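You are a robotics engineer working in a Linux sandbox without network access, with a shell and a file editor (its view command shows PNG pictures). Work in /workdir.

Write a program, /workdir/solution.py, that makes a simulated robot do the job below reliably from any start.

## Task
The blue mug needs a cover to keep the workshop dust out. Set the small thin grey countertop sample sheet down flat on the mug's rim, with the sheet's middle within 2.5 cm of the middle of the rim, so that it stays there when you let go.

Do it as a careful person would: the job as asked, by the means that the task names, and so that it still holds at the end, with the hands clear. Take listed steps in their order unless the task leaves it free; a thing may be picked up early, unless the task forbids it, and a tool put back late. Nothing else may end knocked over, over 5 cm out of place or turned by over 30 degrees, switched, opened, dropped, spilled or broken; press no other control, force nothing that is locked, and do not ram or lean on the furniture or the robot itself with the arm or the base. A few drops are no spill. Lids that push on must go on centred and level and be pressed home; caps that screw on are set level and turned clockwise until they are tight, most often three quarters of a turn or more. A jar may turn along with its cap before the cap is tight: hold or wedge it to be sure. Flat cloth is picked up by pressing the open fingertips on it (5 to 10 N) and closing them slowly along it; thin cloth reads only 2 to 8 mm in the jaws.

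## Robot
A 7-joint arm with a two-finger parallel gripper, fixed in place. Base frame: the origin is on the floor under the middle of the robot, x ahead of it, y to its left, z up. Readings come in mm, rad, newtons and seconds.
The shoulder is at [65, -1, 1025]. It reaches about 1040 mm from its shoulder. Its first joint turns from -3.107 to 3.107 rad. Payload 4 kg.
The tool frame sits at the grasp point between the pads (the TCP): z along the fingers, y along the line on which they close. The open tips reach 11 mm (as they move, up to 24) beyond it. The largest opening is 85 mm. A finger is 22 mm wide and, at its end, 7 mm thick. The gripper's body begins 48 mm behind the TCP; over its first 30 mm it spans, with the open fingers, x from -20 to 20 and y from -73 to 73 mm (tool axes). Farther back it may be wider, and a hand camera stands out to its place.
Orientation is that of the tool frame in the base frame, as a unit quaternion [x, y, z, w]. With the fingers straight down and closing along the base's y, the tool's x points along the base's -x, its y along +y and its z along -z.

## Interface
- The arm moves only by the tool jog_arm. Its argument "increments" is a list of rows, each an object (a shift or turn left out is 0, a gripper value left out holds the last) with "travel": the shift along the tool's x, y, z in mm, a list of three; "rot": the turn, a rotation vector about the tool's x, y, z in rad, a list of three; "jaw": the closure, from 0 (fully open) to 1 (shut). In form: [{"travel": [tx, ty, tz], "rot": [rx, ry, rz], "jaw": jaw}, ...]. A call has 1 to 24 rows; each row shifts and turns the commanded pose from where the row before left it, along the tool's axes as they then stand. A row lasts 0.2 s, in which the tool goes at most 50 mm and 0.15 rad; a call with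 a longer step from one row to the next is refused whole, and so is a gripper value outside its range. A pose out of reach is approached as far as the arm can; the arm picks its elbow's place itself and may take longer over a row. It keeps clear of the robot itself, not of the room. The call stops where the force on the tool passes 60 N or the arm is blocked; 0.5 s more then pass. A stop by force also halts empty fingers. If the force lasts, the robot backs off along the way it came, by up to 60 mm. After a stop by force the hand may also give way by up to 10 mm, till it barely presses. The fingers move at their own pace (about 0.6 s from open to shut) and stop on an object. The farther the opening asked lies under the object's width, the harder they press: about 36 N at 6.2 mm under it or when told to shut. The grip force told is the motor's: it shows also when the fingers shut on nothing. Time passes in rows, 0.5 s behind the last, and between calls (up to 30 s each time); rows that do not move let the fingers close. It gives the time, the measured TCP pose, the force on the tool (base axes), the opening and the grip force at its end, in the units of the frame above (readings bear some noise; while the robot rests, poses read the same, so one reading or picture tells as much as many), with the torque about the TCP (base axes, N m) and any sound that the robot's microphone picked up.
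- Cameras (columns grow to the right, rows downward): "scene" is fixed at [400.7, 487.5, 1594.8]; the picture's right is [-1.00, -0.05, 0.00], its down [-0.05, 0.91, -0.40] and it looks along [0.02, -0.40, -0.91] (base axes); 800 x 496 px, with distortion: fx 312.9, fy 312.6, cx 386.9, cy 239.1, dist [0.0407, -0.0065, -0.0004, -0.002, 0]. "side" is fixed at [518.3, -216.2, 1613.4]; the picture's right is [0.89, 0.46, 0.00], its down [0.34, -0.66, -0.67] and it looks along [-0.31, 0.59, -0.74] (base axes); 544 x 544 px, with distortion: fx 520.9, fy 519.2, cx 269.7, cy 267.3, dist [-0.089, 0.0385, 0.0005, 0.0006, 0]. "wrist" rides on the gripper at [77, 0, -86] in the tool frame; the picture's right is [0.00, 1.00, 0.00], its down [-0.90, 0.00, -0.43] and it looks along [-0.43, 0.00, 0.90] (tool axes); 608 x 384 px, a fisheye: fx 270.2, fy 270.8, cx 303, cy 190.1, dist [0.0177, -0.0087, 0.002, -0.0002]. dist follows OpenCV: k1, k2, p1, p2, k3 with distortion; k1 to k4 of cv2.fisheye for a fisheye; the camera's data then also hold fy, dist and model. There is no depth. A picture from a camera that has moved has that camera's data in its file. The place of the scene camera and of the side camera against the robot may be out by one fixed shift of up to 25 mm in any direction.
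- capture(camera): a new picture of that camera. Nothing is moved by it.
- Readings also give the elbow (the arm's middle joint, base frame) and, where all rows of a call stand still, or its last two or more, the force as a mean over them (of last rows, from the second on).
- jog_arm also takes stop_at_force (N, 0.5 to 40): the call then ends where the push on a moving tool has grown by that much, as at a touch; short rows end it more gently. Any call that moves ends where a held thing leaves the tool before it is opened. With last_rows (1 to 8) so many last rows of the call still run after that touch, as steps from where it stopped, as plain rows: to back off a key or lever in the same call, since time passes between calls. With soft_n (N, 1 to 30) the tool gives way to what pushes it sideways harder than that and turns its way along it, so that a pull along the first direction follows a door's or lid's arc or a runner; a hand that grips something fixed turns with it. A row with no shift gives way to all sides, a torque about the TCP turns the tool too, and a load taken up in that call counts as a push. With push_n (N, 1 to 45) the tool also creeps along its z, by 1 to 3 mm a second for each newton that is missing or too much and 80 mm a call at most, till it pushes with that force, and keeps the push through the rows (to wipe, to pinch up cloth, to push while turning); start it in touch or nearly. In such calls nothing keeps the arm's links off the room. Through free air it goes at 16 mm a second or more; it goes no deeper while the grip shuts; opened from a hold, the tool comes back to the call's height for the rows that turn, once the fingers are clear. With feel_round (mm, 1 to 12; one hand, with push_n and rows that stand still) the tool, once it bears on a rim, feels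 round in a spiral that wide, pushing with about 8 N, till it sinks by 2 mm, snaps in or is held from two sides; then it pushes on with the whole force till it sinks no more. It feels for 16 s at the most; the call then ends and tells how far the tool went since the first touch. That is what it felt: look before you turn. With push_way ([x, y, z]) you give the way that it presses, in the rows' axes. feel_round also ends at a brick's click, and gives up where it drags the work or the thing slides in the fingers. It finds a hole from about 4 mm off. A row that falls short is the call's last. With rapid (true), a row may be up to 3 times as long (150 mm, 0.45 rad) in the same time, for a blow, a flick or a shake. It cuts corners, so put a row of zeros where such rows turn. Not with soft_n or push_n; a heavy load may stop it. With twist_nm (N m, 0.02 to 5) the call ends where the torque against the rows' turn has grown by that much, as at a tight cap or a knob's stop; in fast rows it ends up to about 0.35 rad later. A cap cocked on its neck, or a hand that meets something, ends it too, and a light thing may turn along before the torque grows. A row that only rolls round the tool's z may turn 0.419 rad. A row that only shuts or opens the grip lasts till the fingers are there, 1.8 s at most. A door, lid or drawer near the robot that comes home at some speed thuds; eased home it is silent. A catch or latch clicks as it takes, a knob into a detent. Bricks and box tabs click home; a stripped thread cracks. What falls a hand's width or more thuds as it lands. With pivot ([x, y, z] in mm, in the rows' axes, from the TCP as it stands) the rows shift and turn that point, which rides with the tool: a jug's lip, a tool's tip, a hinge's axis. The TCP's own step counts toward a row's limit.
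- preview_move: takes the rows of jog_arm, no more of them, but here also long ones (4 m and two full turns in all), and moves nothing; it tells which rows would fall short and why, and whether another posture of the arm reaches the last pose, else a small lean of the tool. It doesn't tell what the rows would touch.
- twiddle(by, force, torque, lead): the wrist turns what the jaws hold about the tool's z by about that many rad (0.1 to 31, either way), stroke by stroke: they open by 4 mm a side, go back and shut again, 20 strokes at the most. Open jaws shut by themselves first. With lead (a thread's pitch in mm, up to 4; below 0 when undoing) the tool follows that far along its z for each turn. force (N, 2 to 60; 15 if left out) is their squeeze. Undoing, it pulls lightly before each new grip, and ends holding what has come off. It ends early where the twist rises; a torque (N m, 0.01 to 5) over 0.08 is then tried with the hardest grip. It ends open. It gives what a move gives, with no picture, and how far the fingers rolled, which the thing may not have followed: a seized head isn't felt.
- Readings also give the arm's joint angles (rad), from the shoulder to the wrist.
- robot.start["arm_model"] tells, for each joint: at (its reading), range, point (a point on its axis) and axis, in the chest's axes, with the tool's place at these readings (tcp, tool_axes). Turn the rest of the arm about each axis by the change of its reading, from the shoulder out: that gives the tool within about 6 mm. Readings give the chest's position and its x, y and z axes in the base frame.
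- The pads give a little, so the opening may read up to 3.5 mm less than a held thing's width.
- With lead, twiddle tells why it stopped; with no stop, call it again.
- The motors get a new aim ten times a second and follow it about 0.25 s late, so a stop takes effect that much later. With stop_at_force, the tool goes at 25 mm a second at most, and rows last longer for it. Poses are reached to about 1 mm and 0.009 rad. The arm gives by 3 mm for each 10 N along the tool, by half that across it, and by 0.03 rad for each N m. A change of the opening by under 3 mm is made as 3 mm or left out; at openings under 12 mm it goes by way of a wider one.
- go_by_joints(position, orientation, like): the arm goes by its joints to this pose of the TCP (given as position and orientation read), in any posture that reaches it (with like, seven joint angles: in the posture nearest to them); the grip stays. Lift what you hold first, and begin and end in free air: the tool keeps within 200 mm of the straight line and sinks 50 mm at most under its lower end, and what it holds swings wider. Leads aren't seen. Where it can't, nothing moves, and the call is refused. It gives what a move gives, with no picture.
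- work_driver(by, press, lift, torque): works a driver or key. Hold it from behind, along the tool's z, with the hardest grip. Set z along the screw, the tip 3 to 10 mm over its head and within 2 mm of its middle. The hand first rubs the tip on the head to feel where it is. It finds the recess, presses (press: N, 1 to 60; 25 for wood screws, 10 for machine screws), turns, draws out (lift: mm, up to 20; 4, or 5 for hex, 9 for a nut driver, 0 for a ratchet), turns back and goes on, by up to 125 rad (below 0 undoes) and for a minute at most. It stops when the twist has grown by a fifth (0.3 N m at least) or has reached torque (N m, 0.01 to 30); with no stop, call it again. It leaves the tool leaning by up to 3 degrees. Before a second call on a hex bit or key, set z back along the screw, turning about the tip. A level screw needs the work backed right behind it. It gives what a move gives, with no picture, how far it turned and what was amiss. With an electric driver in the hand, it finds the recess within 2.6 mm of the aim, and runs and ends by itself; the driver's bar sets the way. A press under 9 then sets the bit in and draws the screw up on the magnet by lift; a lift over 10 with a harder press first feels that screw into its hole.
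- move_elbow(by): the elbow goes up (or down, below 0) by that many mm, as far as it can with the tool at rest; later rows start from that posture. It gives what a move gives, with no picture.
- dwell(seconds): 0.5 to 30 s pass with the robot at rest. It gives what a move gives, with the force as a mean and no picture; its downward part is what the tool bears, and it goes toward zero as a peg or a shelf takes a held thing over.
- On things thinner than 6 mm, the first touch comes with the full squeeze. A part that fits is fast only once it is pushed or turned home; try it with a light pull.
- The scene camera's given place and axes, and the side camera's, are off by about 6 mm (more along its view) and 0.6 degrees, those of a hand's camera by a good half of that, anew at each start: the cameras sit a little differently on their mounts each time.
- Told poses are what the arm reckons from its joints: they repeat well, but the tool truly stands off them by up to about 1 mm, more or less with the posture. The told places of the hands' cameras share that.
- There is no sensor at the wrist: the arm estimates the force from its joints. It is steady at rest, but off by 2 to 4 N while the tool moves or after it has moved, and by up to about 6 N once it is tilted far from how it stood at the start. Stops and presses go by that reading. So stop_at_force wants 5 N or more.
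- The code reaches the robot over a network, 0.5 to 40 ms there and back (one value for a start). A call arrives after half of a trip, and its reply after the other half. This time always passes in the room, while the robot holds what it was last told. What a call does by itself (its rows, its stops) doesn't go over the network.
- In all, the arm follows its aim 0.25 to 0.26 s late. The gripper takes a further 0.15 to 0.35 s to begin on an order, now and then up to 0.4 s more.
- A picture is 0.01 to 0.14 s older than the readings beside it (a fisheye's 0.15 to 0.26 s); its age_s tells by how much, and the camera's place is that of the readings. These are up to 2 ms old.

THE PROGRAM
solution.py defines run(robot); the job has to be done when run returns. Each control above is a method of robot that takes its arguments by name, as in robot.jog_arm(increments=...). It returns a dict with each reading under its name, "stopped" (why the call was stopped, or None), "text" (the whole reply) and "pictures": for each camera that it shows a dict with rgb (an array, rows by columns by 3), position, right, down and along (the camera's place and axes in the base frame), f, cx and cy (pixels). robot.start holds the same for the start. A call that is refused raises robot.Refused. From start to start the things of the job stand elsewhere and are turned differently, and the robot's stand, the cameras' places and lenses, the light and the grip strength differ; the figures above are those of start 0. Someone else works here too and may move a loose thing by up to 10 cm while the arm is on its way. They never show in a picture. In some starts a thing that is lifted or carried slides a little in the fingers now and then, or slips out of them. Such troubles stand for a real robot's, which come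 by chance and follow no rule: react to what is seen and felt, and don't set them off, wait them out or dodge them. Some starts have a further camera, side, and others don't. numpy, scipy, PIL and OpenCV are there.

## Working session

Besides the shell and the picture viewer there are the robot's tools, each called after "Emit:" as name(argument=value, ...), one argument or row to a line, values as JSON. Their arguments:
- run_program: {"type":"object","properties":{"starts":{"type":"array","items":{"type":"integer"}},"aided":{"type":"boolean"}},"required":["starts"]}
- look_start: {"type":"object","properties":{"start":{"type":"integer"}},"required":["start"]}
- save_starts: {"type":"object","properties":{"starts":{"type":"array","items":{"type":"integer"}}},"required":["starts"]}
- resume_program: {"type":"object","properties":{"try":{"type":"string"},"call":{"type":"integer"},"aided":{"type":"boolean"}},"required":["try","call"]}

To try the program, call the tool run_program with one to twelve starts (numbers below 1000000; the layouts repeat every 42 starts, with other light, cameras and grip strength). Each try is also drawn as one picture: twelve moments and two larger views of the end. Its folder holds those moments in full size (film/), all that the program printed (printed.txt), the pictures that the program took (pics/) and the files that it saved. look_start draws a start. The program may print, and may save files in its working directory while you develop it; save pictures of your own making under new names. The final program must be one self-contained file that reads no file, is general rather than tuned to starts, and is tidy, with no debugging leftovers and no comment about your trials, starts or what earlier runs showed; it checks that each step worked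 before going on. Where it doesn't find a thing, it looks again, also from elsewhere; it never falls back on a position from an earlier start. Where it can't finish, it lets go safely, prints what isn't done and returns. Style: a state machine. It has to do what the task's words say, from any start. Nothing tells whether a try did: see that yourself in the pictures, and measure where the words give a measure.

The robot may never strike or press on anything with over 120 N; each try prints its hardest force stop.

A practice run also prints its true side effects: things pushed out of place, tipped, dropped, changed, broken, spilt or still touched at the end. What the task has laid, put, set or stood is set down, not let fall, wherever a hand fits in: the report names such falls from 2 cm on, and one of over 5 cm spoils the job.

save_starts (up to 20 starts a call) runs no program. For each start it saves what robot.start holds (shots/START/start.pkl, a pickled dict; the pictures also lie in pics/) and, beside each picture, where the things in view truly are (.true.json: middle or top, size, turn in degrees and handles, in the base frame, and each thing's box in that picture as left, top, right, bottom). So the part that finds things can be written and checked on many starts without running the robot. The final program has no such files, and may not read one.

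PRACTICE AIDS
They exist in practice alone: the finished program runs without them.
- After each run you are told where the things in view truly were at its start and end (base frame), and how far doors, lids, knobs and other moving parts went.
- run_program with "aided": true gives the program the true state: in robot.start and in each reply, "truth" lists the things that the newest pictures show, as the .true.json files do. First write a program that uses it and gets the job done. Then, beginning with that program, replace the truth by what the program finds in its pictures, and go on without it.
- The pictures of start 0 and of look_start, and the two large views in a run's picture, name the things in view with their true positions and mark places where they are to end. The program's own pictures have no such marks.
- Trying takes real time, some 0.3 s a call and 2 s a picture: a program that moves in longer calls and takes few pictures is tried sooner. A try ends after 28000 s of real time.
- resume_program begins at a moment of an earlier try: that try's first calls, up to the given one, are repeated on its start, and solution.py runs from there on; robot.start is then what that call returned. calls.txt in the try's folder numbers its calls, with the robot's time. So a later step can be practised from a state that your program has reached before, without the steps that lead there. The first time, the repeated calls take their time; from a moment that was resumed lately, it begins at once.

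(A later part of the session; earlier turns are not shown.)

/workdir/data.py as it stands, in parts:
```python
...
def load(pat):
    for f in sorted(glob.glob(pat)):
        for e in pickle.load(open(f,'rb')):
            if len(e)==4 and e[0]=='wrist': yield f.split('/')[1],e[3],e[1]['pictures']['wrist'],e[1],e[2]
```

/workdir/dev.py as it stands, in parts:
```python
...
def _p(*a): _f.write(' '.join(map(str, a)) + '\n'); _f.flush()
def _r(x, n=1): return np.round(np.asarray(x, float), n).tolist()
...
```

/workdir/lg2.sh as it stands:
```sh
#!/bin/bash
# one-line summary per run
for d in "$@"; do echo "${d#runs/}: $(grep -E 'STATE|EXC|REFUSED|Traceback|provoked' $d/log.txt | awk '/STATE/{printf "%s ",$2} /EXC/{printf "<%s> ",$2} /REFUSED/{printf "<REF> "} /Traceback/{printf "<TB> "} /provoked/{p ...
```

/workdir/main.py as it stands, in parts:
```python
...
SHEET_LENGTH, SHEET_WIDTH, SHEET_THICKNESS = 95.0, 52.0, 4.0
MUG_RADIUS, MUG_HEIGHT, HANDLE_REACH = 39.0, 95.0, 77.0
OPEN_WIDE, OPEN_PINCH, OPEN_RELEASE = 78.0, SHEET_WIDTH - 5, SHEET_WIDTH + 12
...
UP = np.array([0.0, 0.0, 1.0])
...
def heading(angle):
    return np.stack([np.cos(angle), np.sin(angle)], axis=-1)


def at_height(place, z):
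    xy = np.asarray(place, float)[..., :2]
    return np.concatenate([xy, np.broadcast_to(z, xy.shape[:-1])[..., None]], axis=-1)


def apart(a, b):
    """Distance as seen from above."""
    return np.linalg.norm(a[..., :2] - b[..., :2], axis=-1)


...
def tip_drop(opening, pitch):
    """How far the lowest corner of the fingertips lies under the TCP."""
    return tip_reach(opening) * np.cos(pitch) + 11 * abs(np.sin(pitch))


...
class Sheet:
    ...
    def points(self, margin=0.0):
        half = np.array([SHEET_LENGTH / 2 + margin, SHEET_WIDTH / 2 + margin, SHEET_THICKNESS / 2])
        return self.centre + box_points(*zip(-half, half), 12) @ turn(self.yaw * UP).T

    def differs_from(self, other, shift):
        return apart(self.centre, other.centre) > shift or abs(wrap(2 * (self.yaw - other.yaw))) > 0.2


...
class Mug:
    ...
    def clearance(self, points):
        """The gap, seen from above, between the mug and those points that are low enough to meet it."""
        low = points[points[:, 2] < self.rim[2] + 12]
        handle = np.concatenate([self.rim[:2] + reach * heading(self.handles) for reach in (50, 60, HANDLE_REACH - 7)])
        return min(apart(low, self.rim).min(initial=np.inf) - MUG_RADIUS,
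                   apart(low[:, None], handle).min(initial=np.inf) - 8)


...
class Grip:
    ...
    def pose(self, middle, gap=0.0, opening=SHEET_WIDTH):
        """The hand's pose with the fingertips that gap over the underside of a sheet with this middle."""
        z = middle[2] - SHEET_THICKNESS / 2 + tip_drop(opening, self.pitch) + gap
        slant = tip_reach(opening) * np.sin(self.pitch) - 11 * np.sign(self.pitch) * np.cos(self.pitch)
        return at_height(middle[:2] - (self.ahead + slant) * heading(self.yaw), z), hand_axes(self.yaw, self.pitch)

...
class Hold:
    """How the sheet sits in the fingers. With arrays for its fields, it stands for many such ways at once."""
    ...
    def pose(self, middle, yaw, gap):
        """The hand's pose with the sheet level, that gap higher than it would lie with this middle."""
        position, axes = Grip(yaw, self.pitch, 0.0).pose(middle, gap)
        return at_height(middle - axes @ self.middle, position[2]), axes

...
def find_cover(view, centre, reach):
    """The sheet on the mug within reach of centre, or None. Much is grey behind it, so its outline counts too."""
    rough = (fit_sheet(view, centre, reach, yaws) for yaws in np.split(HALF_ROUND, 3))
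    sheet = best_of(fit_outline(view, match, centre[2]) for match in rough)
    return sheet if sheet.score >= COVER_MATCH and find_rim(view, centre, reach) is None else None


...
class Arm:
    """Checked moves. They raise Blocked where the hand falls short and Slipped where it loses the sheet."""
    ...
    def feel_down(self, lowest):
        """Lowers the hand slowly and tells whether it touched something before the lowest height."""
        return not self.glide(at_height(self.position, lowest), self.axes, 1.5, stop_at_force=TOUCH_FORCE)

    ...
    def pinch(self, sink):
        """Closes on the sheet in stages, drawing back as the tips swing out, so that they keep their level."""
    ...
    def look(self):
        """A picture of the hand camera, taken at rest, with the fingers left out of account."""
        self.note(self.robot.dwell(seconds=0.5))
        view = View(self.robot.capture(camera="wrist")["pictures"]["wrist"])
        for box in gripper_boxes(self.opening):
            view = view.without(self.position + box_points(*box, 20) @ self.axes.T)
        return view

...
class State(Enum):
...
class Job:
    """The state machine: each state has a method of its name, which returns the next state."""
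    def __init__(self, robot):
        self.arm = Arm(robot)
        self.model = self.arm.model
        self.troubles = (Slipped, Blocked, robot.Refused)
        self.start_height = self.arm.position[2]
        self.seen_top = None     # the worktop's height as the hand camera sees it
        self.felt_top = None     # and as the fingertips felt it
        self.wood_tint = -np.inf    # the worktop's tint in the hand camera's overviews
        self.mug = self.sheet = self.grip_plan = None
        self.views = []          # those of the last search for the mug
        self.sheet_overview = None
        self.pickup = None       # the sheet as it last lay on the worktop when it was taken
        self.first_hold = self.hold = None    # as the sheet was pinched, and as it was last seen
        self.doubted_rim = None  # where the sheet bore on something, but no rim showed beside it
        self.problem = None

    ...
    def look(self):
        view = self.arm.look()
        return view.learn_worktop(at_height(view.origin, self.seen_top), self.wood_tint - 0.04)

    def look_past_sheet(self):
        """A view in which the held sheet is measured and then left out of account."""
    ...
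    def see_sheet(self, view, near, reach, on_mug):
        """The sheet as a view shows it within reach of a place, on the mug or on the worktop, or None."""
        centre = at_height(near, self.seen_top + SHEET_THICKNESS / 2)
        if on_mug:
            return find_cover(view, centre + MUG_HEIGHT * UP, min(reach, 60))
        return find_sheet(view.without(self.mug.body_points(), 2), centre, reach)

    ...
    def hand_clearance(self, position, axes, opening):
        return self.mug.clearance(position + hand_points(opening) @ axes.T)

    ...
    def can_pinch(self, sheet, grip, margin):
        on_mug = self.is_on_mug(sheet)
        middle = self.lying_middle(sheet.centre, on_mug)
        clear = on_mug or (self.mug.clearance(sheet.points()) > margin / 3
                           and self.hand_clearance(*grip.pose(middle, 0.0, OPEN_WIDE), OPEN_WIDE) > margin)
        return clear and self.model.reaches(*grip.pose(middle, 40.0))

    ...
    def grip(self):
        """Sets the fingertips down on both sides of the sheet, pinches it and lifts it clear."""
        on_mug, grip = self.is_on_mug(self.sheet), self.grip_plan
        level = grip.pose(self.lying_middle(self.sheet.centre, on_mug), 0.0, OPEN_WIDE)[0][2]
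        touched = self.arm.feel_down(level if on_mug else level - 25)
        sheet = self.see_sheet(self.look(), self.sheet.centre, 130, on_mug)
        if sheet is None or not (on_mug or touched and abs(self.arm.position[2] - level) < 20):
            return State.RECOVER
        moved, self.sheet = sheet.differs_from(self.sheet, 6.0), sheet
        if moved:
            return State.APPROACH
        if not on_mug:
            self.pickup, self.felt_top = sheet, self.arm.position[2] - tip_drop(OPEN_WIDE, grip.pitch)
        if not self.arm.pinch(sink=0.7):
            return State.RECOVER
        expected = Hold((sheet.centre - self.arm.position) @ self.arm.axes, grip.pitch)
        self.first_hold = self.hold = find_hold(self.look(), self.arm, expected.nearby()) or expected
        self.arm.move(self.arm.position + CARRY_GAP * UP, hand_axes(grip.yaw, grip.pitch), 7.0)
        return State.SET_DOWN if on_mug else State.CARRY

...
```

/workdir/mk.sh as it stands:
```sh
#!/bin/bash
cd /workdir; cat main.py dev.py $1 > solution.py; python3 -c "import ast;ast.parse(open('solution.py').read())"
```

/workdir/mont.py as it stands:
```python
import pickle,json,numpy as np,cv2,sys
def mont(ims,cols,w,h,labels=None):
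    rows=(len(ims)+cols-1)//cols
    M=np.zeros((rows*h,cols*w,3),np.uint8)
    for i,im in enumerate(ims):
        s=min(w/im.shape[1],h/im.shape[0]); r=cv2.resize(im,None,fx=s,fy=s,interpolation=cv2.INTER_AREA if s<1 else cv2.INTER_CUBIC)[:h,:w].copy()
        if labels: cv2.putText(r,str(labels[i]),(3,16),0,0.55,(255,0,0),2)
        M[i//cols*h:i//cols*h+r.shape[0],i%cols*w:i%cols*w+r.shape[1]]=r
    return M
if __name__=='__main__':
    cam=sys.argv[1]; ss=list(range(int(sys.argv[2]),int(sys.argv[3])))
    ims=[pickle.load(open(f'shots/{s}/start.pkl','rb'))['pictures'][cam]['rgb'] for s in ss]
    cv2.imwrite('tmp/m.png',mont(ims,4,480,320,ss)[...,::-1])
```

View /workdir/tmp/m.png

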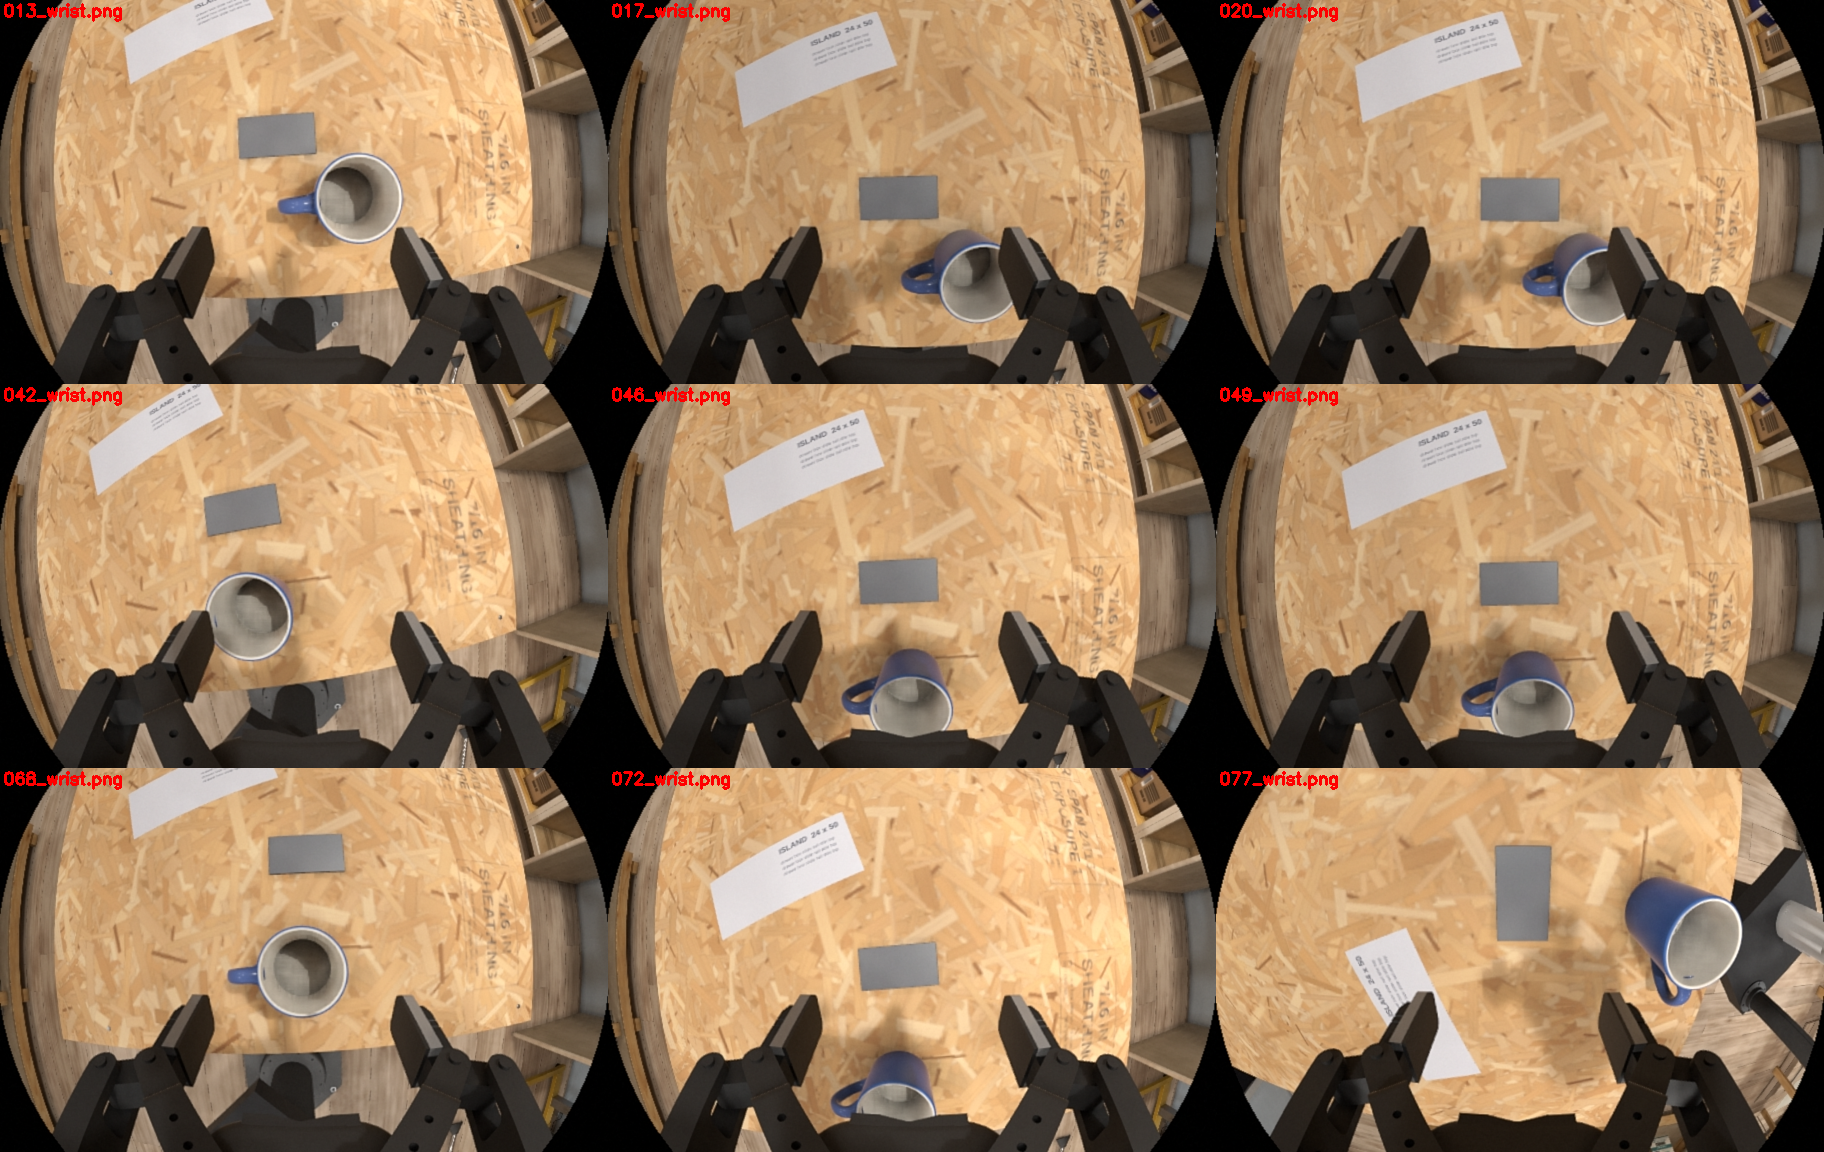

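```bash
cd /workdir && sed -n 1,36p main.py && sed -n '/^def fit_sheet/,/^def match_rim/p' main.py && sed -n '/def look(self):/,/# Planning/p' main.py | tail -75
```

```text
"""Cover the blue mug with the grey countertop sample.

The hand camera finds the worktop, the mug's rim and the sheet. The sheet is pinched lightly by its long
edges, carried just above the rim's level, lowered until it bears on the rim, and let go. Each step is
checked by sight or touch, and a failed check leads back to the step that mends it.
Lengths are in mm, angles in rad, forces in N, places in the robot's base frame.
"""
import copy
import itertools
from collections import Counter
from contextlib import suppress
from dataclasses import dataclass, replace
from enum import Enum, auto
from functools import lru_cache

import cv2
import numpy as np
from scipy.spatial.transform import Rotation

SHEET_LENGTH, SHEET_WIDTH, SHEET_THICKNESS = 95.0, 52.0, 4.0
MUG_RADIUS, MUG_HEIGHT, HANDLE_REACH = 39.0, 95.0, 77.0

OPEN_WIDE, OPEN_PINCH, OPEN_RELEASE = 78.0, SHEET_WIDTH - 5, SHEET_WIDTH + 12
OVERVIEW_HEIGHT, TRAVEL_HEIGHT = 215.0, 170.0    # of the TCP over the worktop
CARRY_GAP = 16.0                 # between the rim and the carried sheet
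CAMERA_PITCH = np.radians(25)    # the hand's pitch at which its camera looks straight down
TOUCH_FORCE, GUARD_FORCE = 5.0, 9.0
WELL_PLACED = 17.0               # the sheet's middle from the rim's, as measured
SHEET_MATCH, COVER_MATCH, HOLD_MATCH = 0.28, 0.3, 0.17    # least scores at which the sheet counts as seen
RIM_MATCH, ARC_MATCH = 0.56, 0.33                         # and the rim, in free view or past the hand
MOST_VISITS = 16                 # to any one state

UP = np.array([0.0, 0.0, 1.0])
ALL_ROUND, HALF_ROUND = np.radians(np.arange(0, 360, 5)), np.radians(np.arange(0, 180, 6))


def fit_sheet(view, centre, reach, yaws):
    """The best match for a level sheet within reach of centre, at about its height and near one of the yaws."""
    sheet = match_sheet(view, centre, reach, 3.0, yaws)
    for yaw_step in np.radians([2.0, 0.7]):
        sheet = match_sheet(view, sheet.centre, 8, 0.8, sheet.yaw + yaw_step * np.arange(-2, 3))
        ray = view.ray_from(sheet.centre)
        sheet = best_of(match_sheet(view, sheet.centre + ray * (z - sheet.centre[2]), 5, 0.8, [sheet.yaw])
                        for z in centre[2] + np.arange(-16, 17, 2))
    return sheet


def outline_scores(view, place):
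    """How well the sheet's outline runs along the edges of something grey, for each way in which place puts it."""
    outline = at_height([(x, side) for x in np.linspace(-0.9, 0.9, 12) for side in (-1, 1)]
                        + [(end, y) for y in np.linspace(-0.8, 0.8, 6) for end in (-1, 1)], 0.0)
    inner, outer = (place(outline * [SHEET_LENGTH / 2, SHEET_WIDTH / 2, 0] + out * np.trunc(outline))
                    for out in (-0.8, 0.8))
    (inside, usable_inside), (outside, usable_outside) = view.sample(inner), view.sample(outer)
    contrast, usable = np.sum(np.log((inside + 20) / (outside + 20)) ** 2, axis=-1), usable_inside * usable_outside
    return np.sum(usable * view.classes(inner)[0] * contrast / (contrast + 0.1), axis=1) / (usable.sum(axis=1) + 2)


def fit_outline(view, rough, z):
    """The rough match, moved to where its outline shows best at about height z, and scored by both tests."""
    shifts = box_points((-4, 4), (-4, 4), z - rough.centre[2] + np.array([-10, 10]), 1.0)
    middles = rough.centre + shifts @ np.array([[1.0, 0.0, 0.0], [0.0, 1.0, 0.0], view.ray_from(rough.centre)])

    def best_at(yaw):
        scores = outline_scores(view, lambda points: middles[:, None] + points @ turn(yaw * UP).T)
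        return Sheet(middles[np.argmax(scores)], yaw, (rough.score + scores.max()) / 2)

    return best_of(map(best_at, rough.yaw + np.radians(np.arange(-3, 4))))


def find_sheet(view, centre, reach):
    """The sheet on the worktop within reach of centre, or None."""
    sheet = fit_sheet(view, centre, reach, HALF_ROUND)
    return sheet if sheet.score >= SHEET_MATCH else None


def find_cover(view, centre, reach):
    """The sheet on the mug within reach of centre, or None. Much is grey behind it, so its outline counts too."""
    rough = (fit_sheet(view, centre, reach, yaws) for yaws in np.split(HALF_ROUND, 3))
    sheet = best_of(fit_outline(view, match, centre[2]) for match in rough)
    return sheet if sheet.score >= COVER_MATCH and find_rim(view, centre, reach) is None else None


def find_hold(view, hand, holds):
    """That one of many holds in which the view shows the sheet's outline best, or None."""
    scores = outline_scores(view, lambda points: holds.place(points, hand))
    best = np.argmax(scores)
    return Hold(holds.middle[best], holds.pitch[best]) if scores[best] >= HOLD_MATCH else None


def match_rim(view, centre, reach, step, with_blue):

    def lying_middle(self, place, on_mug):
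        """The middle of a sheet that lies at this place, on the mug or on the worktop."""
        return at_height(place, self.top + on_mug * MUG_HEIGHT + SHEET_THICKNESS / 2)

    @property
    def held_middle(self):
        return self.arm.position + self.arm.axes @ self.hold.middle

    def look(self):
        view = self.arm.look()
        return view.learn_worktop(at_height(view.origin, self.seen_top), self.wood_tint - 0.04)

    def look_past_sheet(self):
        """A view in which the held sheet is measured and then left out of account."""
        view = self.look()
        hold = find_hold(view, self.arm, self.first_hold.slid(self.grip_plan.ahead))
        if hold is None:
            raise Askew
        self.hold = hold
        return view.without(hold.place(Sheet(np.zeros(3), 0.0).points(), self.arm), 3)

    def rim_under_sheet(self):
        """The middle of the rim, from what the held sheet and the fingers leave in view of it, or None."""
        return find_rim(self.look_past_sheet(), self.mug.rim, 110, covered=True, least=ARC_MATCH)

    def see_mug(self, view, near, reach):
        """Updates the mug from a view that shows its open rim, and tells whether it does."""
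        rim = find_rim(view, at_height(near, self.seen_top + MUG_HEIGHT), reach)
        if rim is None:
            return False
        handles = handle_directions(view, rim)
        if self.mug is not None and apart(rim, self.mug.rim) < 20 and np.isin(handles, self.mug.handles).any():
            handles = np.intersect1d(handles, self.mug.handles)
        self.mug = Mug(rim, handles if len(handles) else ALL_ROUND)
        return True

    def see_sheet(self, view, near, reach, on_mug):
        """The sheet as a view shows it within reach of a place, on the mug or on the worktop, or None."""
        centre = at_height(near, self.seen_top + SHEET_THICKNESS / 2)
        if on_mug:
            return find_cover(view, centre + MUG_HEIGHT * UP, min(reach, 60))
        return find_sheet(view.without(self.mug.body_points(), 2), centre, reach)

    def see_covered_mug(self, view):
        """Updates both things from a view that shows the sheet on the rim, and tells whether it does."""
        sheet = self.see_sheet(view, self.mug.rim, 60, on_mug=True)
        rim = sheet and find_rim(view.without(sheet.points(), 3), sheet.centre - UP * SHEET_THICKNESS / 2, 45, True)
        if rim is None:
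            return False
        self.sheet, self.mug = sheet, replace(self.mug, rim=rim)
        return True

    # Looking around.

    def lookouts(self, hints):
        """Places to look at: the hinted ones, then a fan around the arm's direction."""
        yield from hints
        middle = self.model.azimuth(self.arm.position if self.mug is None else self.mug.rim)
        for aside, radius in itertools.product((0, 0.5, -0.5, 1.0, -1.0), (480, 680)):
            yield self.model.base[:2] + radius * heading(middle + aside)

    def go_over(self, place, aside=0.0):
        """Takes the camera high over a place, looking straight down, and tells whether it got there."""
        azimuth, radius = self.model.azimuth(place), np.clip(apart(place, self.model.base), 430, 760)
        height = self.start_height if self.seen_top is None else self.top + OVERVIEW_HEIGHT
        spot = self.model.base[:2] + (radius - 20) * heading(azimuth) + aside * heading(azimuth + np.pi / 2)
        try:
            self.arm.rise(height - 45)
            self.arm.travel(at_height(spot, height), hand_axes(azimuth, CAMERA_PITCH))
        except Blocked:
            return False
        return True

    # Planning.
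```

```bash
cd /workdir && python3 - <<'E'
s=open('main.py').read()
def rep(a,b,n=1):
    global s
    assert s.count(a)==n,(a,s.count(a))
    s=s.replace(a,b)
rep('''def find_cover(view, centre, reach):
    """The sheet on the mug within reach of centre, or None. Much is grey behind it, so its outline counts too."""
''','''def find_cover(view, centre, reach=60.0):
    """The sheet on the mug near centre, or None. Much is grey behind it, so its outline counts too."""
''')
rep('''        """The sheet as a view shows it within reach of a place, on the mug or on the worktop, or None."""
''','''        """The sheet as a view shows it near a place, on the mug or within reach on the worktop, or None."""
''')
rep("centre + MUG_HEIGHT * UP, min(reach, 60))","centre + MUG_HEIGHT * UP)")
rep("self.see_sheet(view, self.mug.rim, 60, on_mug=True)","find_cover(view, at_height(self.mug.rim, self.seen_top + MUG_HEIGHT + SHEET_THICKNESS / 2))")
rep('''a fan around the arm's direction."""''','''a fan around the direction of the mug, or else of the hand."""''')
open('main.py','w').write(s)
E
cat > hookF.py <<'E'
def _hook(job, px):
    rng = np.random.default_rng(int(abs(px.start['position'][0] * 1000 + px.start['position'][1] * 10)))
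    done = []
    orig = Job.set_down
    def sd(self):
        if done: return orig(self)
        done.append(1)
        off = at_height(rng.uniform(20, 27) * heading(rng.uniform(0, 6.28)), 0.0)
        _p('   provoked a b c off', _r(off))
        true = self.mug
        self.mug = replace(true, rim=true.rim + off)
        def fake():
            self.look_past_sheet(); return self.mug.rim
        self.rim_under_sheet = fake
        try: return orig(self)
        finally:
            del self.rim_under_sheet; self.mug = true
    Job.set_down = sd
E
awk 'length>120{print FILENAME": "FNR": "length}' main.py; ./mk.sh hookF.py
```

```text
(no output)
```

Emit:
run_program(
  starts=[36,78,22,33,7,12,2,31,3,39],
  aided=true,
)

```text
start 36: the program ran to its end; ended at 97 s after 75 calls; force stops 0; side effects: none; picture: runs/024_start36/film.png
truly, at the start (base frame, mm): countertop sample middle [377.0, 310.0, 891.0], turned -45.0 degrees; mug middle [186.0, 404.0, 936.0], turned -13.0 degrees
truly, at the end (base frame, mm): countertop sample middle [169.0, 409.0, 986.0], turned 64.0 degrees; mug middle [186.0, 404.0, 936.0], turned -13.0 degrees; cut list middle [431.0, 613.0, 889.0], its own corners [[307.0, 625.0, 889.0], [510.0, 517.0, 889.0], [555.0, 601.0, 889.0], [352.0, 708.0, 889.0]], 100% lying open

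start 78: the program ran to its end; ended at 324 s after 256 calls; force stops 0; side effects: none; picture: runs/024_start78/film.png
truly, at the start (base frame, mm): countertop sample middle [377.0, 310.0, 891.0], turned -45.0 degrees; mug middle [186.0, 404.0, 936.0], turned -13.0 degrees
truly, at the end (base frame, mm): countertop sample middle [169.0, 409.0, 986.0], turned 63.0 degrees; mug middle [186.0, 404.0, 936.0], turned -13.0 degrees; cut list middle [431.0, 613.0, 889.0], its own corners [[307.0, 625.0, 889.0], [510.0, 517.0, 889.0], [555.0, 601.0, 889.0], [352.0, 708.0, 889.0]], 100% lying open

start 22: the program ran to its end; ended at 367 s after 234 calls; force stops 0; side effects: none; picture: runs/024_start22/film.png
truly, at the start (base frame, mm): countertop sample middle [612.0, 55.0, 891.0], turned -45.0 degrees; mug middle [508.0, 126.0, 936.0], turned 119.0 degrees
truly, at the end (base frame, mm): countertop sample middle [517.0, 111.0, 986.0], turned 67.0 degrees; mug middle [508.0, 126.0, 936.0], turned 119.0 degrees
truly, parts that move: island near top drawer slides from 0 (shut) to 420 (open) mm: 0 at the start, 0 to 0 on the way, 0 at the end

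start 33: the program ran to its end; ended at 139 s after 99 calls; force stops 0; side effects: none; picture: runs/024_start33/film.png
truly, at the start (base frame, mm): countertop sample middle [500.0, 190.0, 891.0], turned -45.0 degrees; mug middle [704.0, 132.0, 936.0], turned 2.0 degrees
truly, at the end (base frame, mm): countertop sample middle [687.0, 132.0, 986.0], turned 73.0 degrees; mug middle [704.0, 131.0, 936.0], turned 1.0 degrees; island near top drawer middle [649.0, 412.0, 738.0], slid to 0.0 (shut 0.0, open 420.0)
truly, parts that move: island near top drawer slides from 0 (shut) to 420 (open) mm: 0 at the start, 0 to 0 on the way, 0 at the end

start 7: the program ran to its end; ended at 101 s after 77 calls; force stops 0; side effects: none; picture: runs/024_start7/film.png
truly, at the start (base frame, mm): countertop sample middle [752.0, 153.0, 891.0], turned -45.0 degrees; mug middle [327.0, 447.0, 936.0], turned 123.0 degrees
truly, at the end (base frame, mm): countertop sample middle [338.0, 432.0, 986.0], turned 55.0 degrees; mug middle [327.0, 447.0, 936.0], turned 124.0 degrees; cut list middle [573.0, 612.0, 889.0], its own corners [[449.0, 624.0, 889.0], [652.0, 516.0, 889.0], [697.0, 600.0, 889.0], [494.0, 708.0, 889.0]], 100% lying open

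start 12: the program ran to its end; ended at 140 s after 102 calls; force stops 0; side effects: none; picture: runs/024_start12/film.png
truly, at the start (base frame, mm): countertop sample middle [438.0, 429.0, 891.0], turned -45.0 degrees; mug middle [323.0, 387.0, 936.0], turned -179.0 degrees
truly, at the end (base frame, mm): countertop sample middle [342.0, 389.0, 986.0], turned -85.0 degrees; mug middle [323.0, 387.0, 936.0], turned -179.0 degrees; cut list middle [466.0, 648.0, 889.0], its own corners [[343.0, 660.0, 889.0], [546.0, 552.0, 889.0], [590.0, 636.0, 889.0], [387.0, 744.0, 889.0]], 100% lying open

start 2: the program ran to its end; ended at 66 s after 47 calls; force stops 0; side effects: none; picture: runs/024_start2/film.png
truly, at the start (base frame, mm): countertop sample middle [192.0, 372.0, 891.0], turned -45.0 degrees; mug middle [286.0, 427.0, 936.0], turned 95.0 degrees; cut list middle [466.0, 577.0, 889.0], its own corners [[343.0, 589.0, 889.0], [546.0, 481.0, 889.0], [590.0, 565.0, 889.0], [387.0, 673.0, 889.0]], 100% lying open
truly, at the end (base frame, mm): countertop sample middle [290.0, 427.0, 986.0], turned 111.0 degrees; mug middle [286.0, 427.0, 936.0], turned 95.0 degrees; cut list middle [466.0, 577.0, 889.0], its own corners [[343.0, 589.0, 889.0], [546.0, 481.0, 889.0], [590.0, 565.0, 889.0], [387.0, 673.0, 889.0]], 100% lying open

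start 31: the program ran to its end; ended at 97 s after 76 calls; force stops 0; side effects: none; picture: runs/024_start31/film.png
truly, at the start (base frame, mm): countertop sample middle [405.0, 200.0, 891.0], turned -45.0 degrees; mug middle [282.0, 390.0, 936.0], turned -69.0 degrees
truly, at the end (base frame, mm): countertop sample middle [277.0, 406.0, 986.0], turned 31.0 degrees; mug middle [282.0, 390.0, 936.0], turned -69.0 degrees; cut list middle [502.0, 612.0, 889.0], its own corners [[378.0, 624.0, 889.0], [581.0, 516.0, 889.0], [626.0, 600.0, 889.0], [423.0, 708.0, 889.0]], 100% lying open

start 3: the program ran to its end; ended at 197 s after 139 calls; force stops 0; side effects: none; picture: runs/024_start3/film.png
truly, at the start (base frame, mm): countertop sample middle [470.0, 393.0, 891.0], turned -45.0 degrees; mug middle [282.0, 635.0, 936.0], turned 46.0 degrees
truly, at the end (base frame, mm): countertop sample middle [271.0, 623.0, 986.0], turned 53.0 degrees; mug middle [282.0, 635.0, 936.0], turned 46.0 degrees; cut list middle [502.0, 613.0, 889.0], its own corners [[378.0, 625.0, 889.0], [581.0, 517.0, 889.0], [626.0, 601.0, 889.0], [423.0, 708.0, 889.0]], 100% lying open
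truly, parts that move: island near top drawer slides from 0 (shut) to 420 (open) mm: 0 at the start, 0 to 0 on the way, 0 at the end; island near middle drawer slides from 0 (shut) to 420 (open) mm: 0 at the start, 0 to 0 on the way, 0 at the end

start 39: the program ran to its end; ended at 101 s after 76 calls; force stops 0; side effects: none; picture: runs/024_start39/film.png
truly, at the start (base frame, mm): countertop sample middle [146.0, 385.0, 891.0], turned -45.0 degrees; mug middle [396.0, 391.0, 936.0], turned 40.0 degrees
truly, at the end (base frame, mm): countertop sample middle [383.0, 383.0, 986.0], turned -92.0 degrees; mug middle [396.0, 391.0, 936.0], turned 40.0 degrees; cut list middle [466.0, 577.0, 889.0], its own corners [[343.0, 589.0, 889.0], [546.0, 481.0, 889.0], [590.0, 565.0, 889.0], [387.0, 673.0, 889.0]], 100% lying open
```

```bash
cd /workdir && ./lg2.sh runs/024_*
```

```text
024_start12: F A G C <Slipped> R F A G C <Poff> S K A G S K  | 0m FINAL [0.0, 1.7, 986.0] tilt 0 
024_start2: F A G C <Poff> S K  | 0m FINAL [2.3, 18.9, 986.0] tilt 0 
024_start22: F A G <Slipped> R F A G C <Slipped> R F A G C <Slipped> R F A G R F A G C <Poff> S <Slipped> R F A drag R F A G C <Slipped> R F A G C S K  | 0m FINAL [-0.2, 1.6, 986.0] tilt 0 
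024_start3: F A G C <Slipped> R F A A G C <Slipped> R F A G C <Poff> S K A G S K  | 0m FINAL [2.2, 1.7, 986.0] tilt 0 
024_start31: F A G C <Poff> S K A G S K  | 0m FINAL [1.8, -1.7, 986.0] tilt 0 
024_start33: F A G <Slipped> R F A G C <Poff> S K A G S K  | 0m FINAL [2.0, 1.3, 986.0] tilt 0 
024_start36: F A G C <Poff> S K A G S K  | 0m FINAL [1.5, 0.7, 986.0] tilt 0 
024_start39: F A G C <Poff> S K A G S K  | 0m FINAL [1.6, 4.2, 986.0] tilt 0 
024_start7: F A G C <Poff> S K A G S K  | 0m FINAL [0.4, 0.8, 986.0] tilt 0 
024_start78: F A G C <Slipped> R F A G C <Poff> S K A G R M K A G R M K A G R M K A G R M K A G R M K A G R M K A G R M K A G S K  | 0m FINAL [1.5, 0.7, 986.0] tilt 0 
```

```bash
cd /workdir && awk '/STATE check/{f++} f>=1' runs/024_start78/log.txt | grep -v "est top" | cut -c1-150 | head -42; echo; awk '/STATE grip/{f++} f==4' runs/024_start22/log.txt | cut -c1-170 | head -12
```

```text
STATE check
   #70 jog_arm 2  t 103.1 p [137.2, 382.3, 1059.0] F [0.5, -0.4, 0.3] w 64.3 gf 0.0 j [1.25, 0.17, -0.15, 1.64, 0.04, 1.29, -0.29] 
   #71 jog_arm 1  t 104.2 p [137.5, 383.5, 1058.6] F [0.5, -0.2, 0.4] w 85.2 gf 0.2 j [1.25, 0.18, -0.15, 1.63, 0.04, 1.3, -0.29] 
   #73 capture wrist
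     cover [145.9, 402.8, 986.5] 64.3 score 0.39
     rim [167.1, 412.1, 985.1] score 0.49 (True,)
     rim [167.5, 411.2, 984.5] score 0.80 (False,)
STATE approach
   #74 jog_arm 1  t 107.2 p [137.5, 383.4, 1058.7] F [0.5, -0.2, 0.3] w 78.5 gf 0.1 j [1.25, 0.18, -0.15, 1.63, 0.04, 1.3, -0.29] 
   #75 jog_arm 1  t 107.9 p [136.7, 384.4, 1058.8] F [0.5, 0.3, -0.7] w 78.5 gf 0.0 j [1.24, 0.2, -0.15, 1.59, 0.03, 1.34, -0.28] 
   #77 capture wrist
     cover [148.3, 407.8, 986.5] 62.4 score 0.28
     cover [145.5, 402.5, 986.5] 63.3 score 0.40
     rim [167.2, 412.1, 985.1] score 0.49 (True,)
     rim [167.1, 411.5, 984.5] score 0.81 (False,)
     cover [147.5, 408.4, 994.1] 62.4 score 0.28
     cover [145.3, 402.9, 986.5] 63.3 score 0.40
     rim [167.1, 412.1, 985.1] score 0.49 (True,)
   #78 jog_arm 1  t 111.3 p [136.5, 384.5, 1058.7] F [0.1, 0.5, -0.5] w 78.5 gf 0.1 j [1.25, 0.21, -0.15, 1.58, 0.04, 1.36, -0.3] 
   #79 jog_arm 1 {'stop_at_force': 9.0} t 113.0 p [136.3, 385.3, 1029.2] F [0.7, -0.2, 0.2] w 78.5 gf 0.1 j [1.25, 0.24, -0.16, 1.65, 0.04, 1.26, -0.3
   #81 capture wrist
     cover [145.1, 402.7, 985.6] 63.7 score 0.39
     rim [166.2, 412.4, 985.1] score 0.50 (True,)
     rim [167.6, 411.1, 983.6] score 0.80 (False,)
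     cover [145.2, 402.8, 985.6] 63.7 score 0.39
     rim [166.1, 412.6, 985.1] score 0.50 (True,)
STATE grip
   #82 jog_arm 22 {'stop_at_force': 5.0} t 120.7 p [136.4, 385.6, 997.1] F [0.9, -1.1, 1.6] w 78.5 gf 1.0 j [1.25, 0.26, -0.16, 1.72, 0.05, 1.17, -0.3
   #84 capture wrist
     cover [160.7, 395.6, 995.1] 55.6 score 0.22
STATE recover
   #85 jog_arm 1  t 123.3 p [136.4, 385.6, 997.1] F [0.5, -0.8, 2.1] w 78.5 gf 0.5 j [1.25, 0.26, -0.16, 1.72, 0.05, 1.17, -0.32] 
   #86 jog_arm 3  t 124.4 p [136.8, 385.3, 1058.3] F [0.0, 1.1, -0.5] w 78.5 gf 0.0 j [1.24, 0.22, -0.17, 1.58, 0.04, 1.35, -0.3] 
   #87 jog_arm 1  t 125.5 p [136.9, 385.3, 1058.4] F [0.1, 0.8, -0.7] w 85.2 gf 0.2 j [1.24, 0.22, -0.17, 1.58, 0.04, 1.35, -0.31] 
STATE find_mug
   #88 capture scene
   #89 capture side
   #90 jog_arm 6  t 127.3 p [164.4, 397.2, 1102.8] F [1.3, -0.3, -1.2] w 85.2 gf 0.1 j [1.15, -0.07, -0.14, 1.84, -0.03, 0.93, 0.04] 
   #92 capture wrist
     cover [147.1, 406.9, 986.5] 62.4 score 0.27
     cover [147.5, 406.2, 991.3] 63.4 score 0.32
     rim [166.7, 412.6, 985.1] score 0.45 (True,)

STATE grip
   #108 jog_arm 24 {'stop_at_force': 5.0} t 176.2 p [654.6, 19.6, 898.2] F [-0.5, 0.2, 1.7] w 77.9 gf 0.1 j [-0.14, 0.83, -0.37, 1.12, 0.29, 1.24, 2.14] 
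   #109 jog_arm 15 {'stop_at_force': 5.0} t 179.7 p [654.3, 18.8, 875.4] F [-0.6, 0.7, 1.7] w 77.9 gf 0.1 j [-0.13, 0.85, -0.34, 1.16, 0.27, 1.18, 2.15] 
   #111 capture wrist
     sheet [652.6, 15.8, 895.6] 127.4 score 0.21 reach 130 
   est top 893.6 888.6 mug [513.8, 113.7, 988.6] n 2 err [-3.4, 4.3] herr [-4.0, 1.0] sheet [634.9, 40.1, 895.6] 135 grip 135 0 28
STATE recover
   #112 jog_arm 1  t 181.7 p [654.4, 18.9, 875.7] F [-0.7, 0.8, 1.7] w 77.9 gf 0.0 j [-0.13, 0.85, -0.34, 1.16, 0.27, 1.18, 2.15] 
   #113 jog_arm 8  t 183.8 p [654.7, 20.4, 1059.4] F [0.0, 0.3, -0.2] w 77.9 gf 0.2 j [-0.09, 0.76, -0.36, 0.72, 0.25, 1.68, 2.21] 
   #114 jog_arm 1  t 184.6 p [653.9, 19.1, 1058.2] F [-0.2, 0.5, -0.3] w 77.9 gf 0.0 j [-0.09, 0.76, -0.36, 0.74, 0.24, 1.68, 2.2] 
   #115 jog_arm 1  t 185.5 p [653.9, 19.1, 1058.3] F [-0.2, 0.5, -0.4] w 85.3 gf 0.1 j [-0.09, 0.76, -0.36, 0.74, 0.24, 1.68, 2.2] 
   est top 893.6 888.6 mug [513.8, 113.7, 988.6] n 2 err [-3.4, 4.3] herr [-4.0, 1.0] sheet [634.9, 40.1, 895.6] 135 grip 135 0 28
```

```bash
cd /workdir && grep -E "STATE grip|CHANGE cou|est top.*grip" runs/024_start22/log.txt | grep -B1 -A2 "STATE grip" | grep -v "^--" | cut -c1-170 | sed 's/mug \[.*herr \[[^]]*\]//' | head -40; python3 - <<'E'
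import pickle,cv2
from mont import mont
L=pickle.load(open('/workdir/runs/024_start22/log.pkl','rb'))
idx=[i for i,x in enumerate(L) if x[3]=='grip' and x[2]['position'][2]<880][0]
sel=[L[i] for i in (idx-3,idx-1,idx,idx+4,idx+6,idx+7)]
cv2.imwrite('/workdir/tmp/m.png',mont([x[1]['pictures'][x[0]]['rgb'] for x in sel],3,608,384,[x[3] for x in sel])[...,::-1])
E
```

```text
   est top 893.6 None  sheet [615.6, 57.2, 895.6] 135 grip 315 0 -15
STATE grip
   est top 893.6 889.2  sheet [614.3, 58.6, 893.6] 135 grip 315 0 -15
   est top 893.6 889.2  sheet [614.3, 58.6, 893.6] 135 grip 315 0 -15
   est top 893.6 889.2  sheet [617.3, 59.0, 895.6] 135 grip 315 0 -15
STATE grip
   est top 893.6 889.2  sheet [616.5, 59.8, 893.6] 135 grip 315 0 -15
   est top 893.6 889.2  sheet [616.5, 59.8, 893.6] 135 grip 315 0 -15
   est top 893.6 889.2  sheet [634.2, 46.3, 895.6] 143 grip 143 0 28
STATE grip
   est top 893.6 888.6  sheet [634.2, 46.3, 895.6] 143 grip 143 0 28
   est top 893.6 888.6  sheet [634.2, 46.3, 895.6] 143 grip 143 0 28
   est top 893.6 888.6  sheet [634.9, 40.1, 895.6] 135 grip 135 0 28
STATE grip
   est top 893.6 888.6  sheet [634.9, 40.1, 895.6] 135 grip 135 0 28
   est top 893.6 888.6  sheet [634.9, 40.1, 895.6] 135 grip 135 0 28
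   est top 893.6 888.6  sheet [639.6, 46.1, 895.6] 135 grip 315 0 20
STATE grip
   est top 893.6 889.1  sheet [638.4, 47.5, 893.6] 135 grip 315 0 20
   est top 893.6 889.1  sheet [638.4, 47.5, 893.6] 135 grip 315 0 20
   est top 891.6 889.1  sheet [632.9, 56.0, 893.6] 41 grip 221 0 20
STATE grip
   est top 891.6 889.3  sheet [632.3, 56.6, 893.6] 41 grip 221 0 20
   est top 891.6 889.3  sheet [632.3, 56.6, 893.6] 41 grip 221 0 20
   est top 893.6 889.3  sheet [648.7, 56.4, 895.6] 26 grip 26 0 20
STATE grip
   est top 893.6 889.3  sheet [648.0, 56.1, 895.6] 26 grip 26 0 20
   est top 893.6 889.3  sheet [648.0, 56.1, 895.6] 26 grip 26 0 20
```

View /workdir/tmp/m.png

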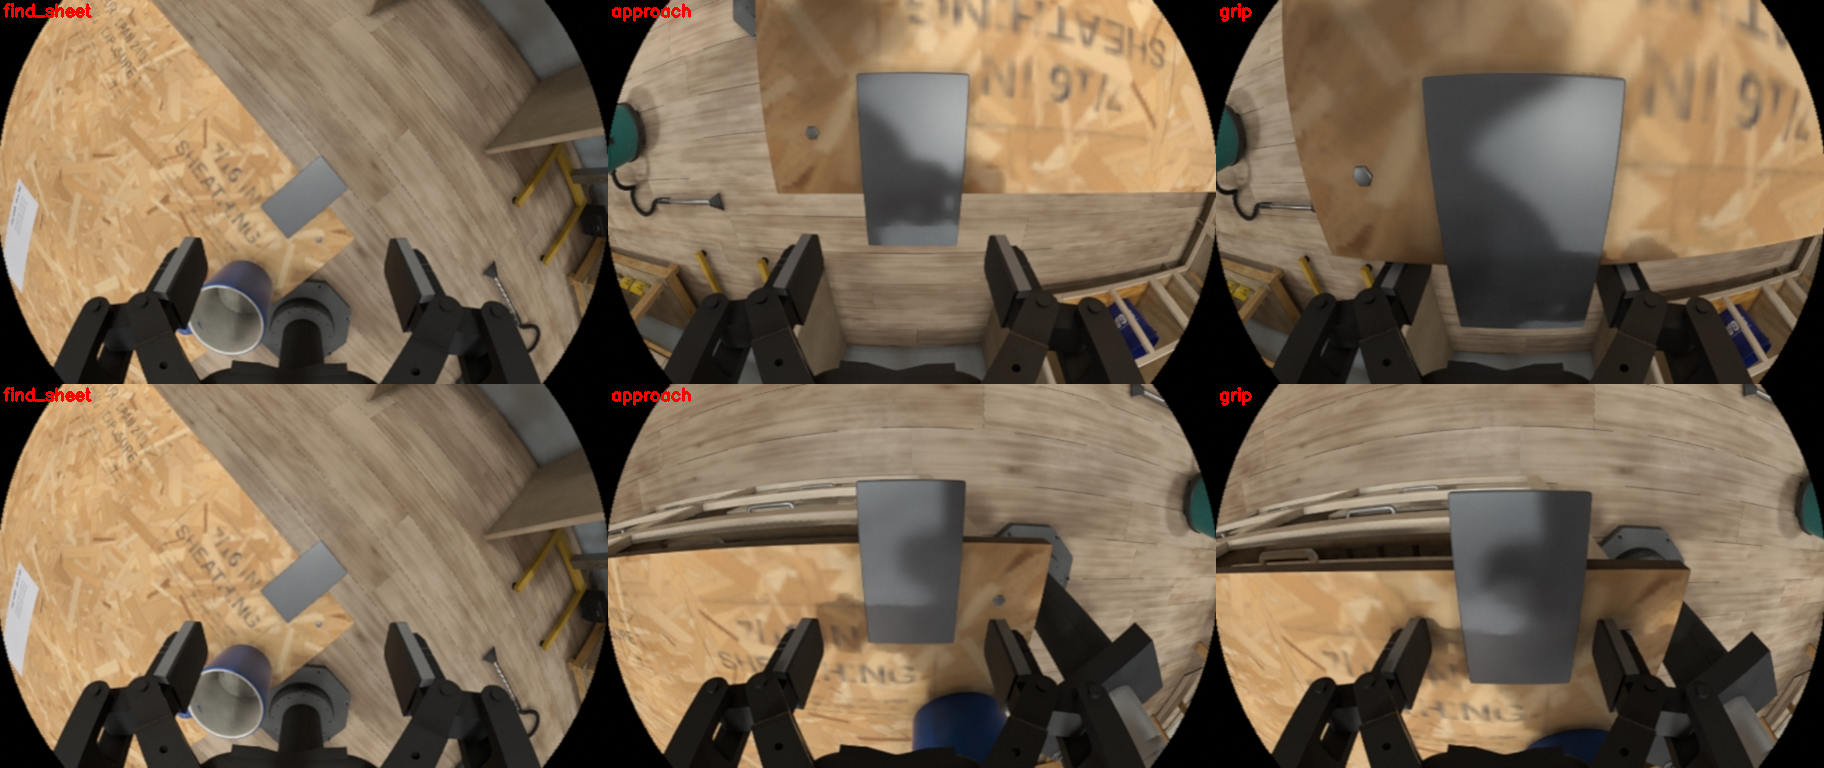

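```bash
cd /workdir && python3 - <<'E'
s=open('main.py').read()
def rep(a,b,n=1):
    global s
    assert s.count(a)==n,(a,s.count(a))
    s=s.replace(a,b)
rep('''        touched = self.arm.feel_down(level if on_mug else level - 25)
        sheet = self.see_sheet(self.look(), self.sheet.centre, 130, on_mug)
        if sheet is None or not (on_mug or touched and abs(self.arm.position[2] - level) < 20):
            return State.RECOVER
        moved, self.sheet = sheet.differs_from(self.sheet, 6.0), sheet
        if moved:
            return State.APPROACH
        if not on_mug:
            self.pickup, self.felt_top = sheet, self.arm.position[2] - tip_drop(OPEN_WIDE, grip.pitch)
        if not self.arm.pinch(sink=0.7):
            return State.RECOVER
        expected = Hold((sheet.centre - self.arm.position) @ self.arm.axes, grip.pitch)
''','''        if on_mug:
            self.arm.feel_down(level)
        elif self.arm.feel_down(level - 25):
            sheet = self.see_sheet(self.look(), self.sheet.centre, 130, False)
            if sheet is None or abs(self.arm.position[2] - level) > 20:
                return State.RECOVER
            moved, self.sheet = sheet.differs_from(self.sheet, 6.0), sheet
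            if moved:
                return State.APPROACH
            self.pickup, self.felt_top = sheet, self.arm.position[2] - tip_drop(OPEN_WIDE, grip.pitch)
        else:
            self.voids.append(self.arm.position)
            return State.RECOVER
        if not self.arm.pinch(sink=0.7):
            return State.RECOVER
        expected = Hold((self.sheet.centre - self.arm.position) @ self.arm.axes, grip.pitch)
''')
rep('''        clear = on_mug or (self.mug.clearance(sheet.points()) > margin / 3
                           and self.hand_clearance(*grip.pose(middle, 0.0, OPEN_WIDE), OPEN_WIDE) > margin)
''','''        position, axes = grip.pose(middle, 0.0, OPEN_WIDE)
        clear = on_mug or (self.mug.clearance(sheet.points()) > margin / 3
                           and self.hand_clearance(position, axes, OPEN_WIDE) > margin
                           and all(apart(position, void) > 15 for void in self.voids))
''')
rep('''        self.first_hold = self.hold = None    # as''','''        self.voids = []          # where the fingertips came down beyond the worktop's edge
        self.first_hold = self.hold = None    # as''')
open('main.py','w').write(s)
E
for d in runs/024_*; do awk '/STATE approach/{c=""} /cover/{c=$0} /STATE grip/{if(c!=""){print c; g=1}} /hold/{if(g){print; getline; g=0}} /INHAND/{if(g)print}' $d/log.txt | head -3; done | cut -c1-100
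```

```text
     cover [352.8, 408.0, 991.0] 96.0 score 0.44
   INHAND [20.4, 0.4, 18.2] tilt 0 [984.0, 989.0]
     hold ([20.0, -2.5, 13.8], 0.0) score> 0.4
     cover [280.9, 599.0, 986.6] 52.6 score 0.57
   INHAND [18.3, -0.7, 18.9] tilt 0 [984.0, 988.0]
     hold ([20.4, 1.8, 17.8], 0.0) score> 0.5
     cover [285.4, 404.6, 974.5] 119.4 score 0.27
   INHAND [22.2, -0.8, 18.2] tilt 0 [985.0, 989.0]
     hold ([20.7, 0.9, 20.5], 0.0) score> 0.5
     cover [666.2, 132.6, 985.4] 71.7 score 0.60
   INHAND [23.9, -0.5, 18.2] tilt 0 [984.0, 988.0]
     hold ([20.2, 0.5, 18.6], 0.0) score> 0.5
     cover [160.7, 423.3, 979.3] 63.3 score 0.39
   INHAND [24.5, -0.9, 19.3] tilt 0 [984.0, 988.0]
     hold ([20.3, 2.7, 25.6], 0.0) score> 0.5
     cover [375.7, 369.5, 988.2] 180.4 score 0.25
   INHAND [21.4, 0.3, 18.6] tilt 0 [984.0, 988.0]
     hold ([20.7, -1.2, 11.9], 0.0) score> 0.5
     cover [350.7, 413.3, 994.5] 55.3 score 0.48
   INHAND [17.8, -0.4, 19.9] tilt 0 [984.0, 989.0]
     hold ([19.5, -0.8, 10.7], 0.0) score> 0.5
     cover [145.2, 402.8, 985.6] 63.7 score 0.39
     cover [146.0, 403.0, 986.5] 63.4 score 0.39
     cover [145.3, 402.6, 986.5] 64.0 score 0.39
```

```bash
cd /workdir && cat hookF.py > hookG.py && cat >> hookG.py <<'E'
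    n = [int(rng.integers(0, 3))]
    fd = Arm.feel_down
    def feel(self, lowest):
        r = fd(self, lowest)
        if _CTX['state'] == 'grip' and n[0] > 0 and lowest < 950:
            n[0] -= 1; _p('   provoked a b c void'); return False
        return r
    Arm.feel_down = feel
E
./mk.sh hookG.py
```

```text
(no output)
```

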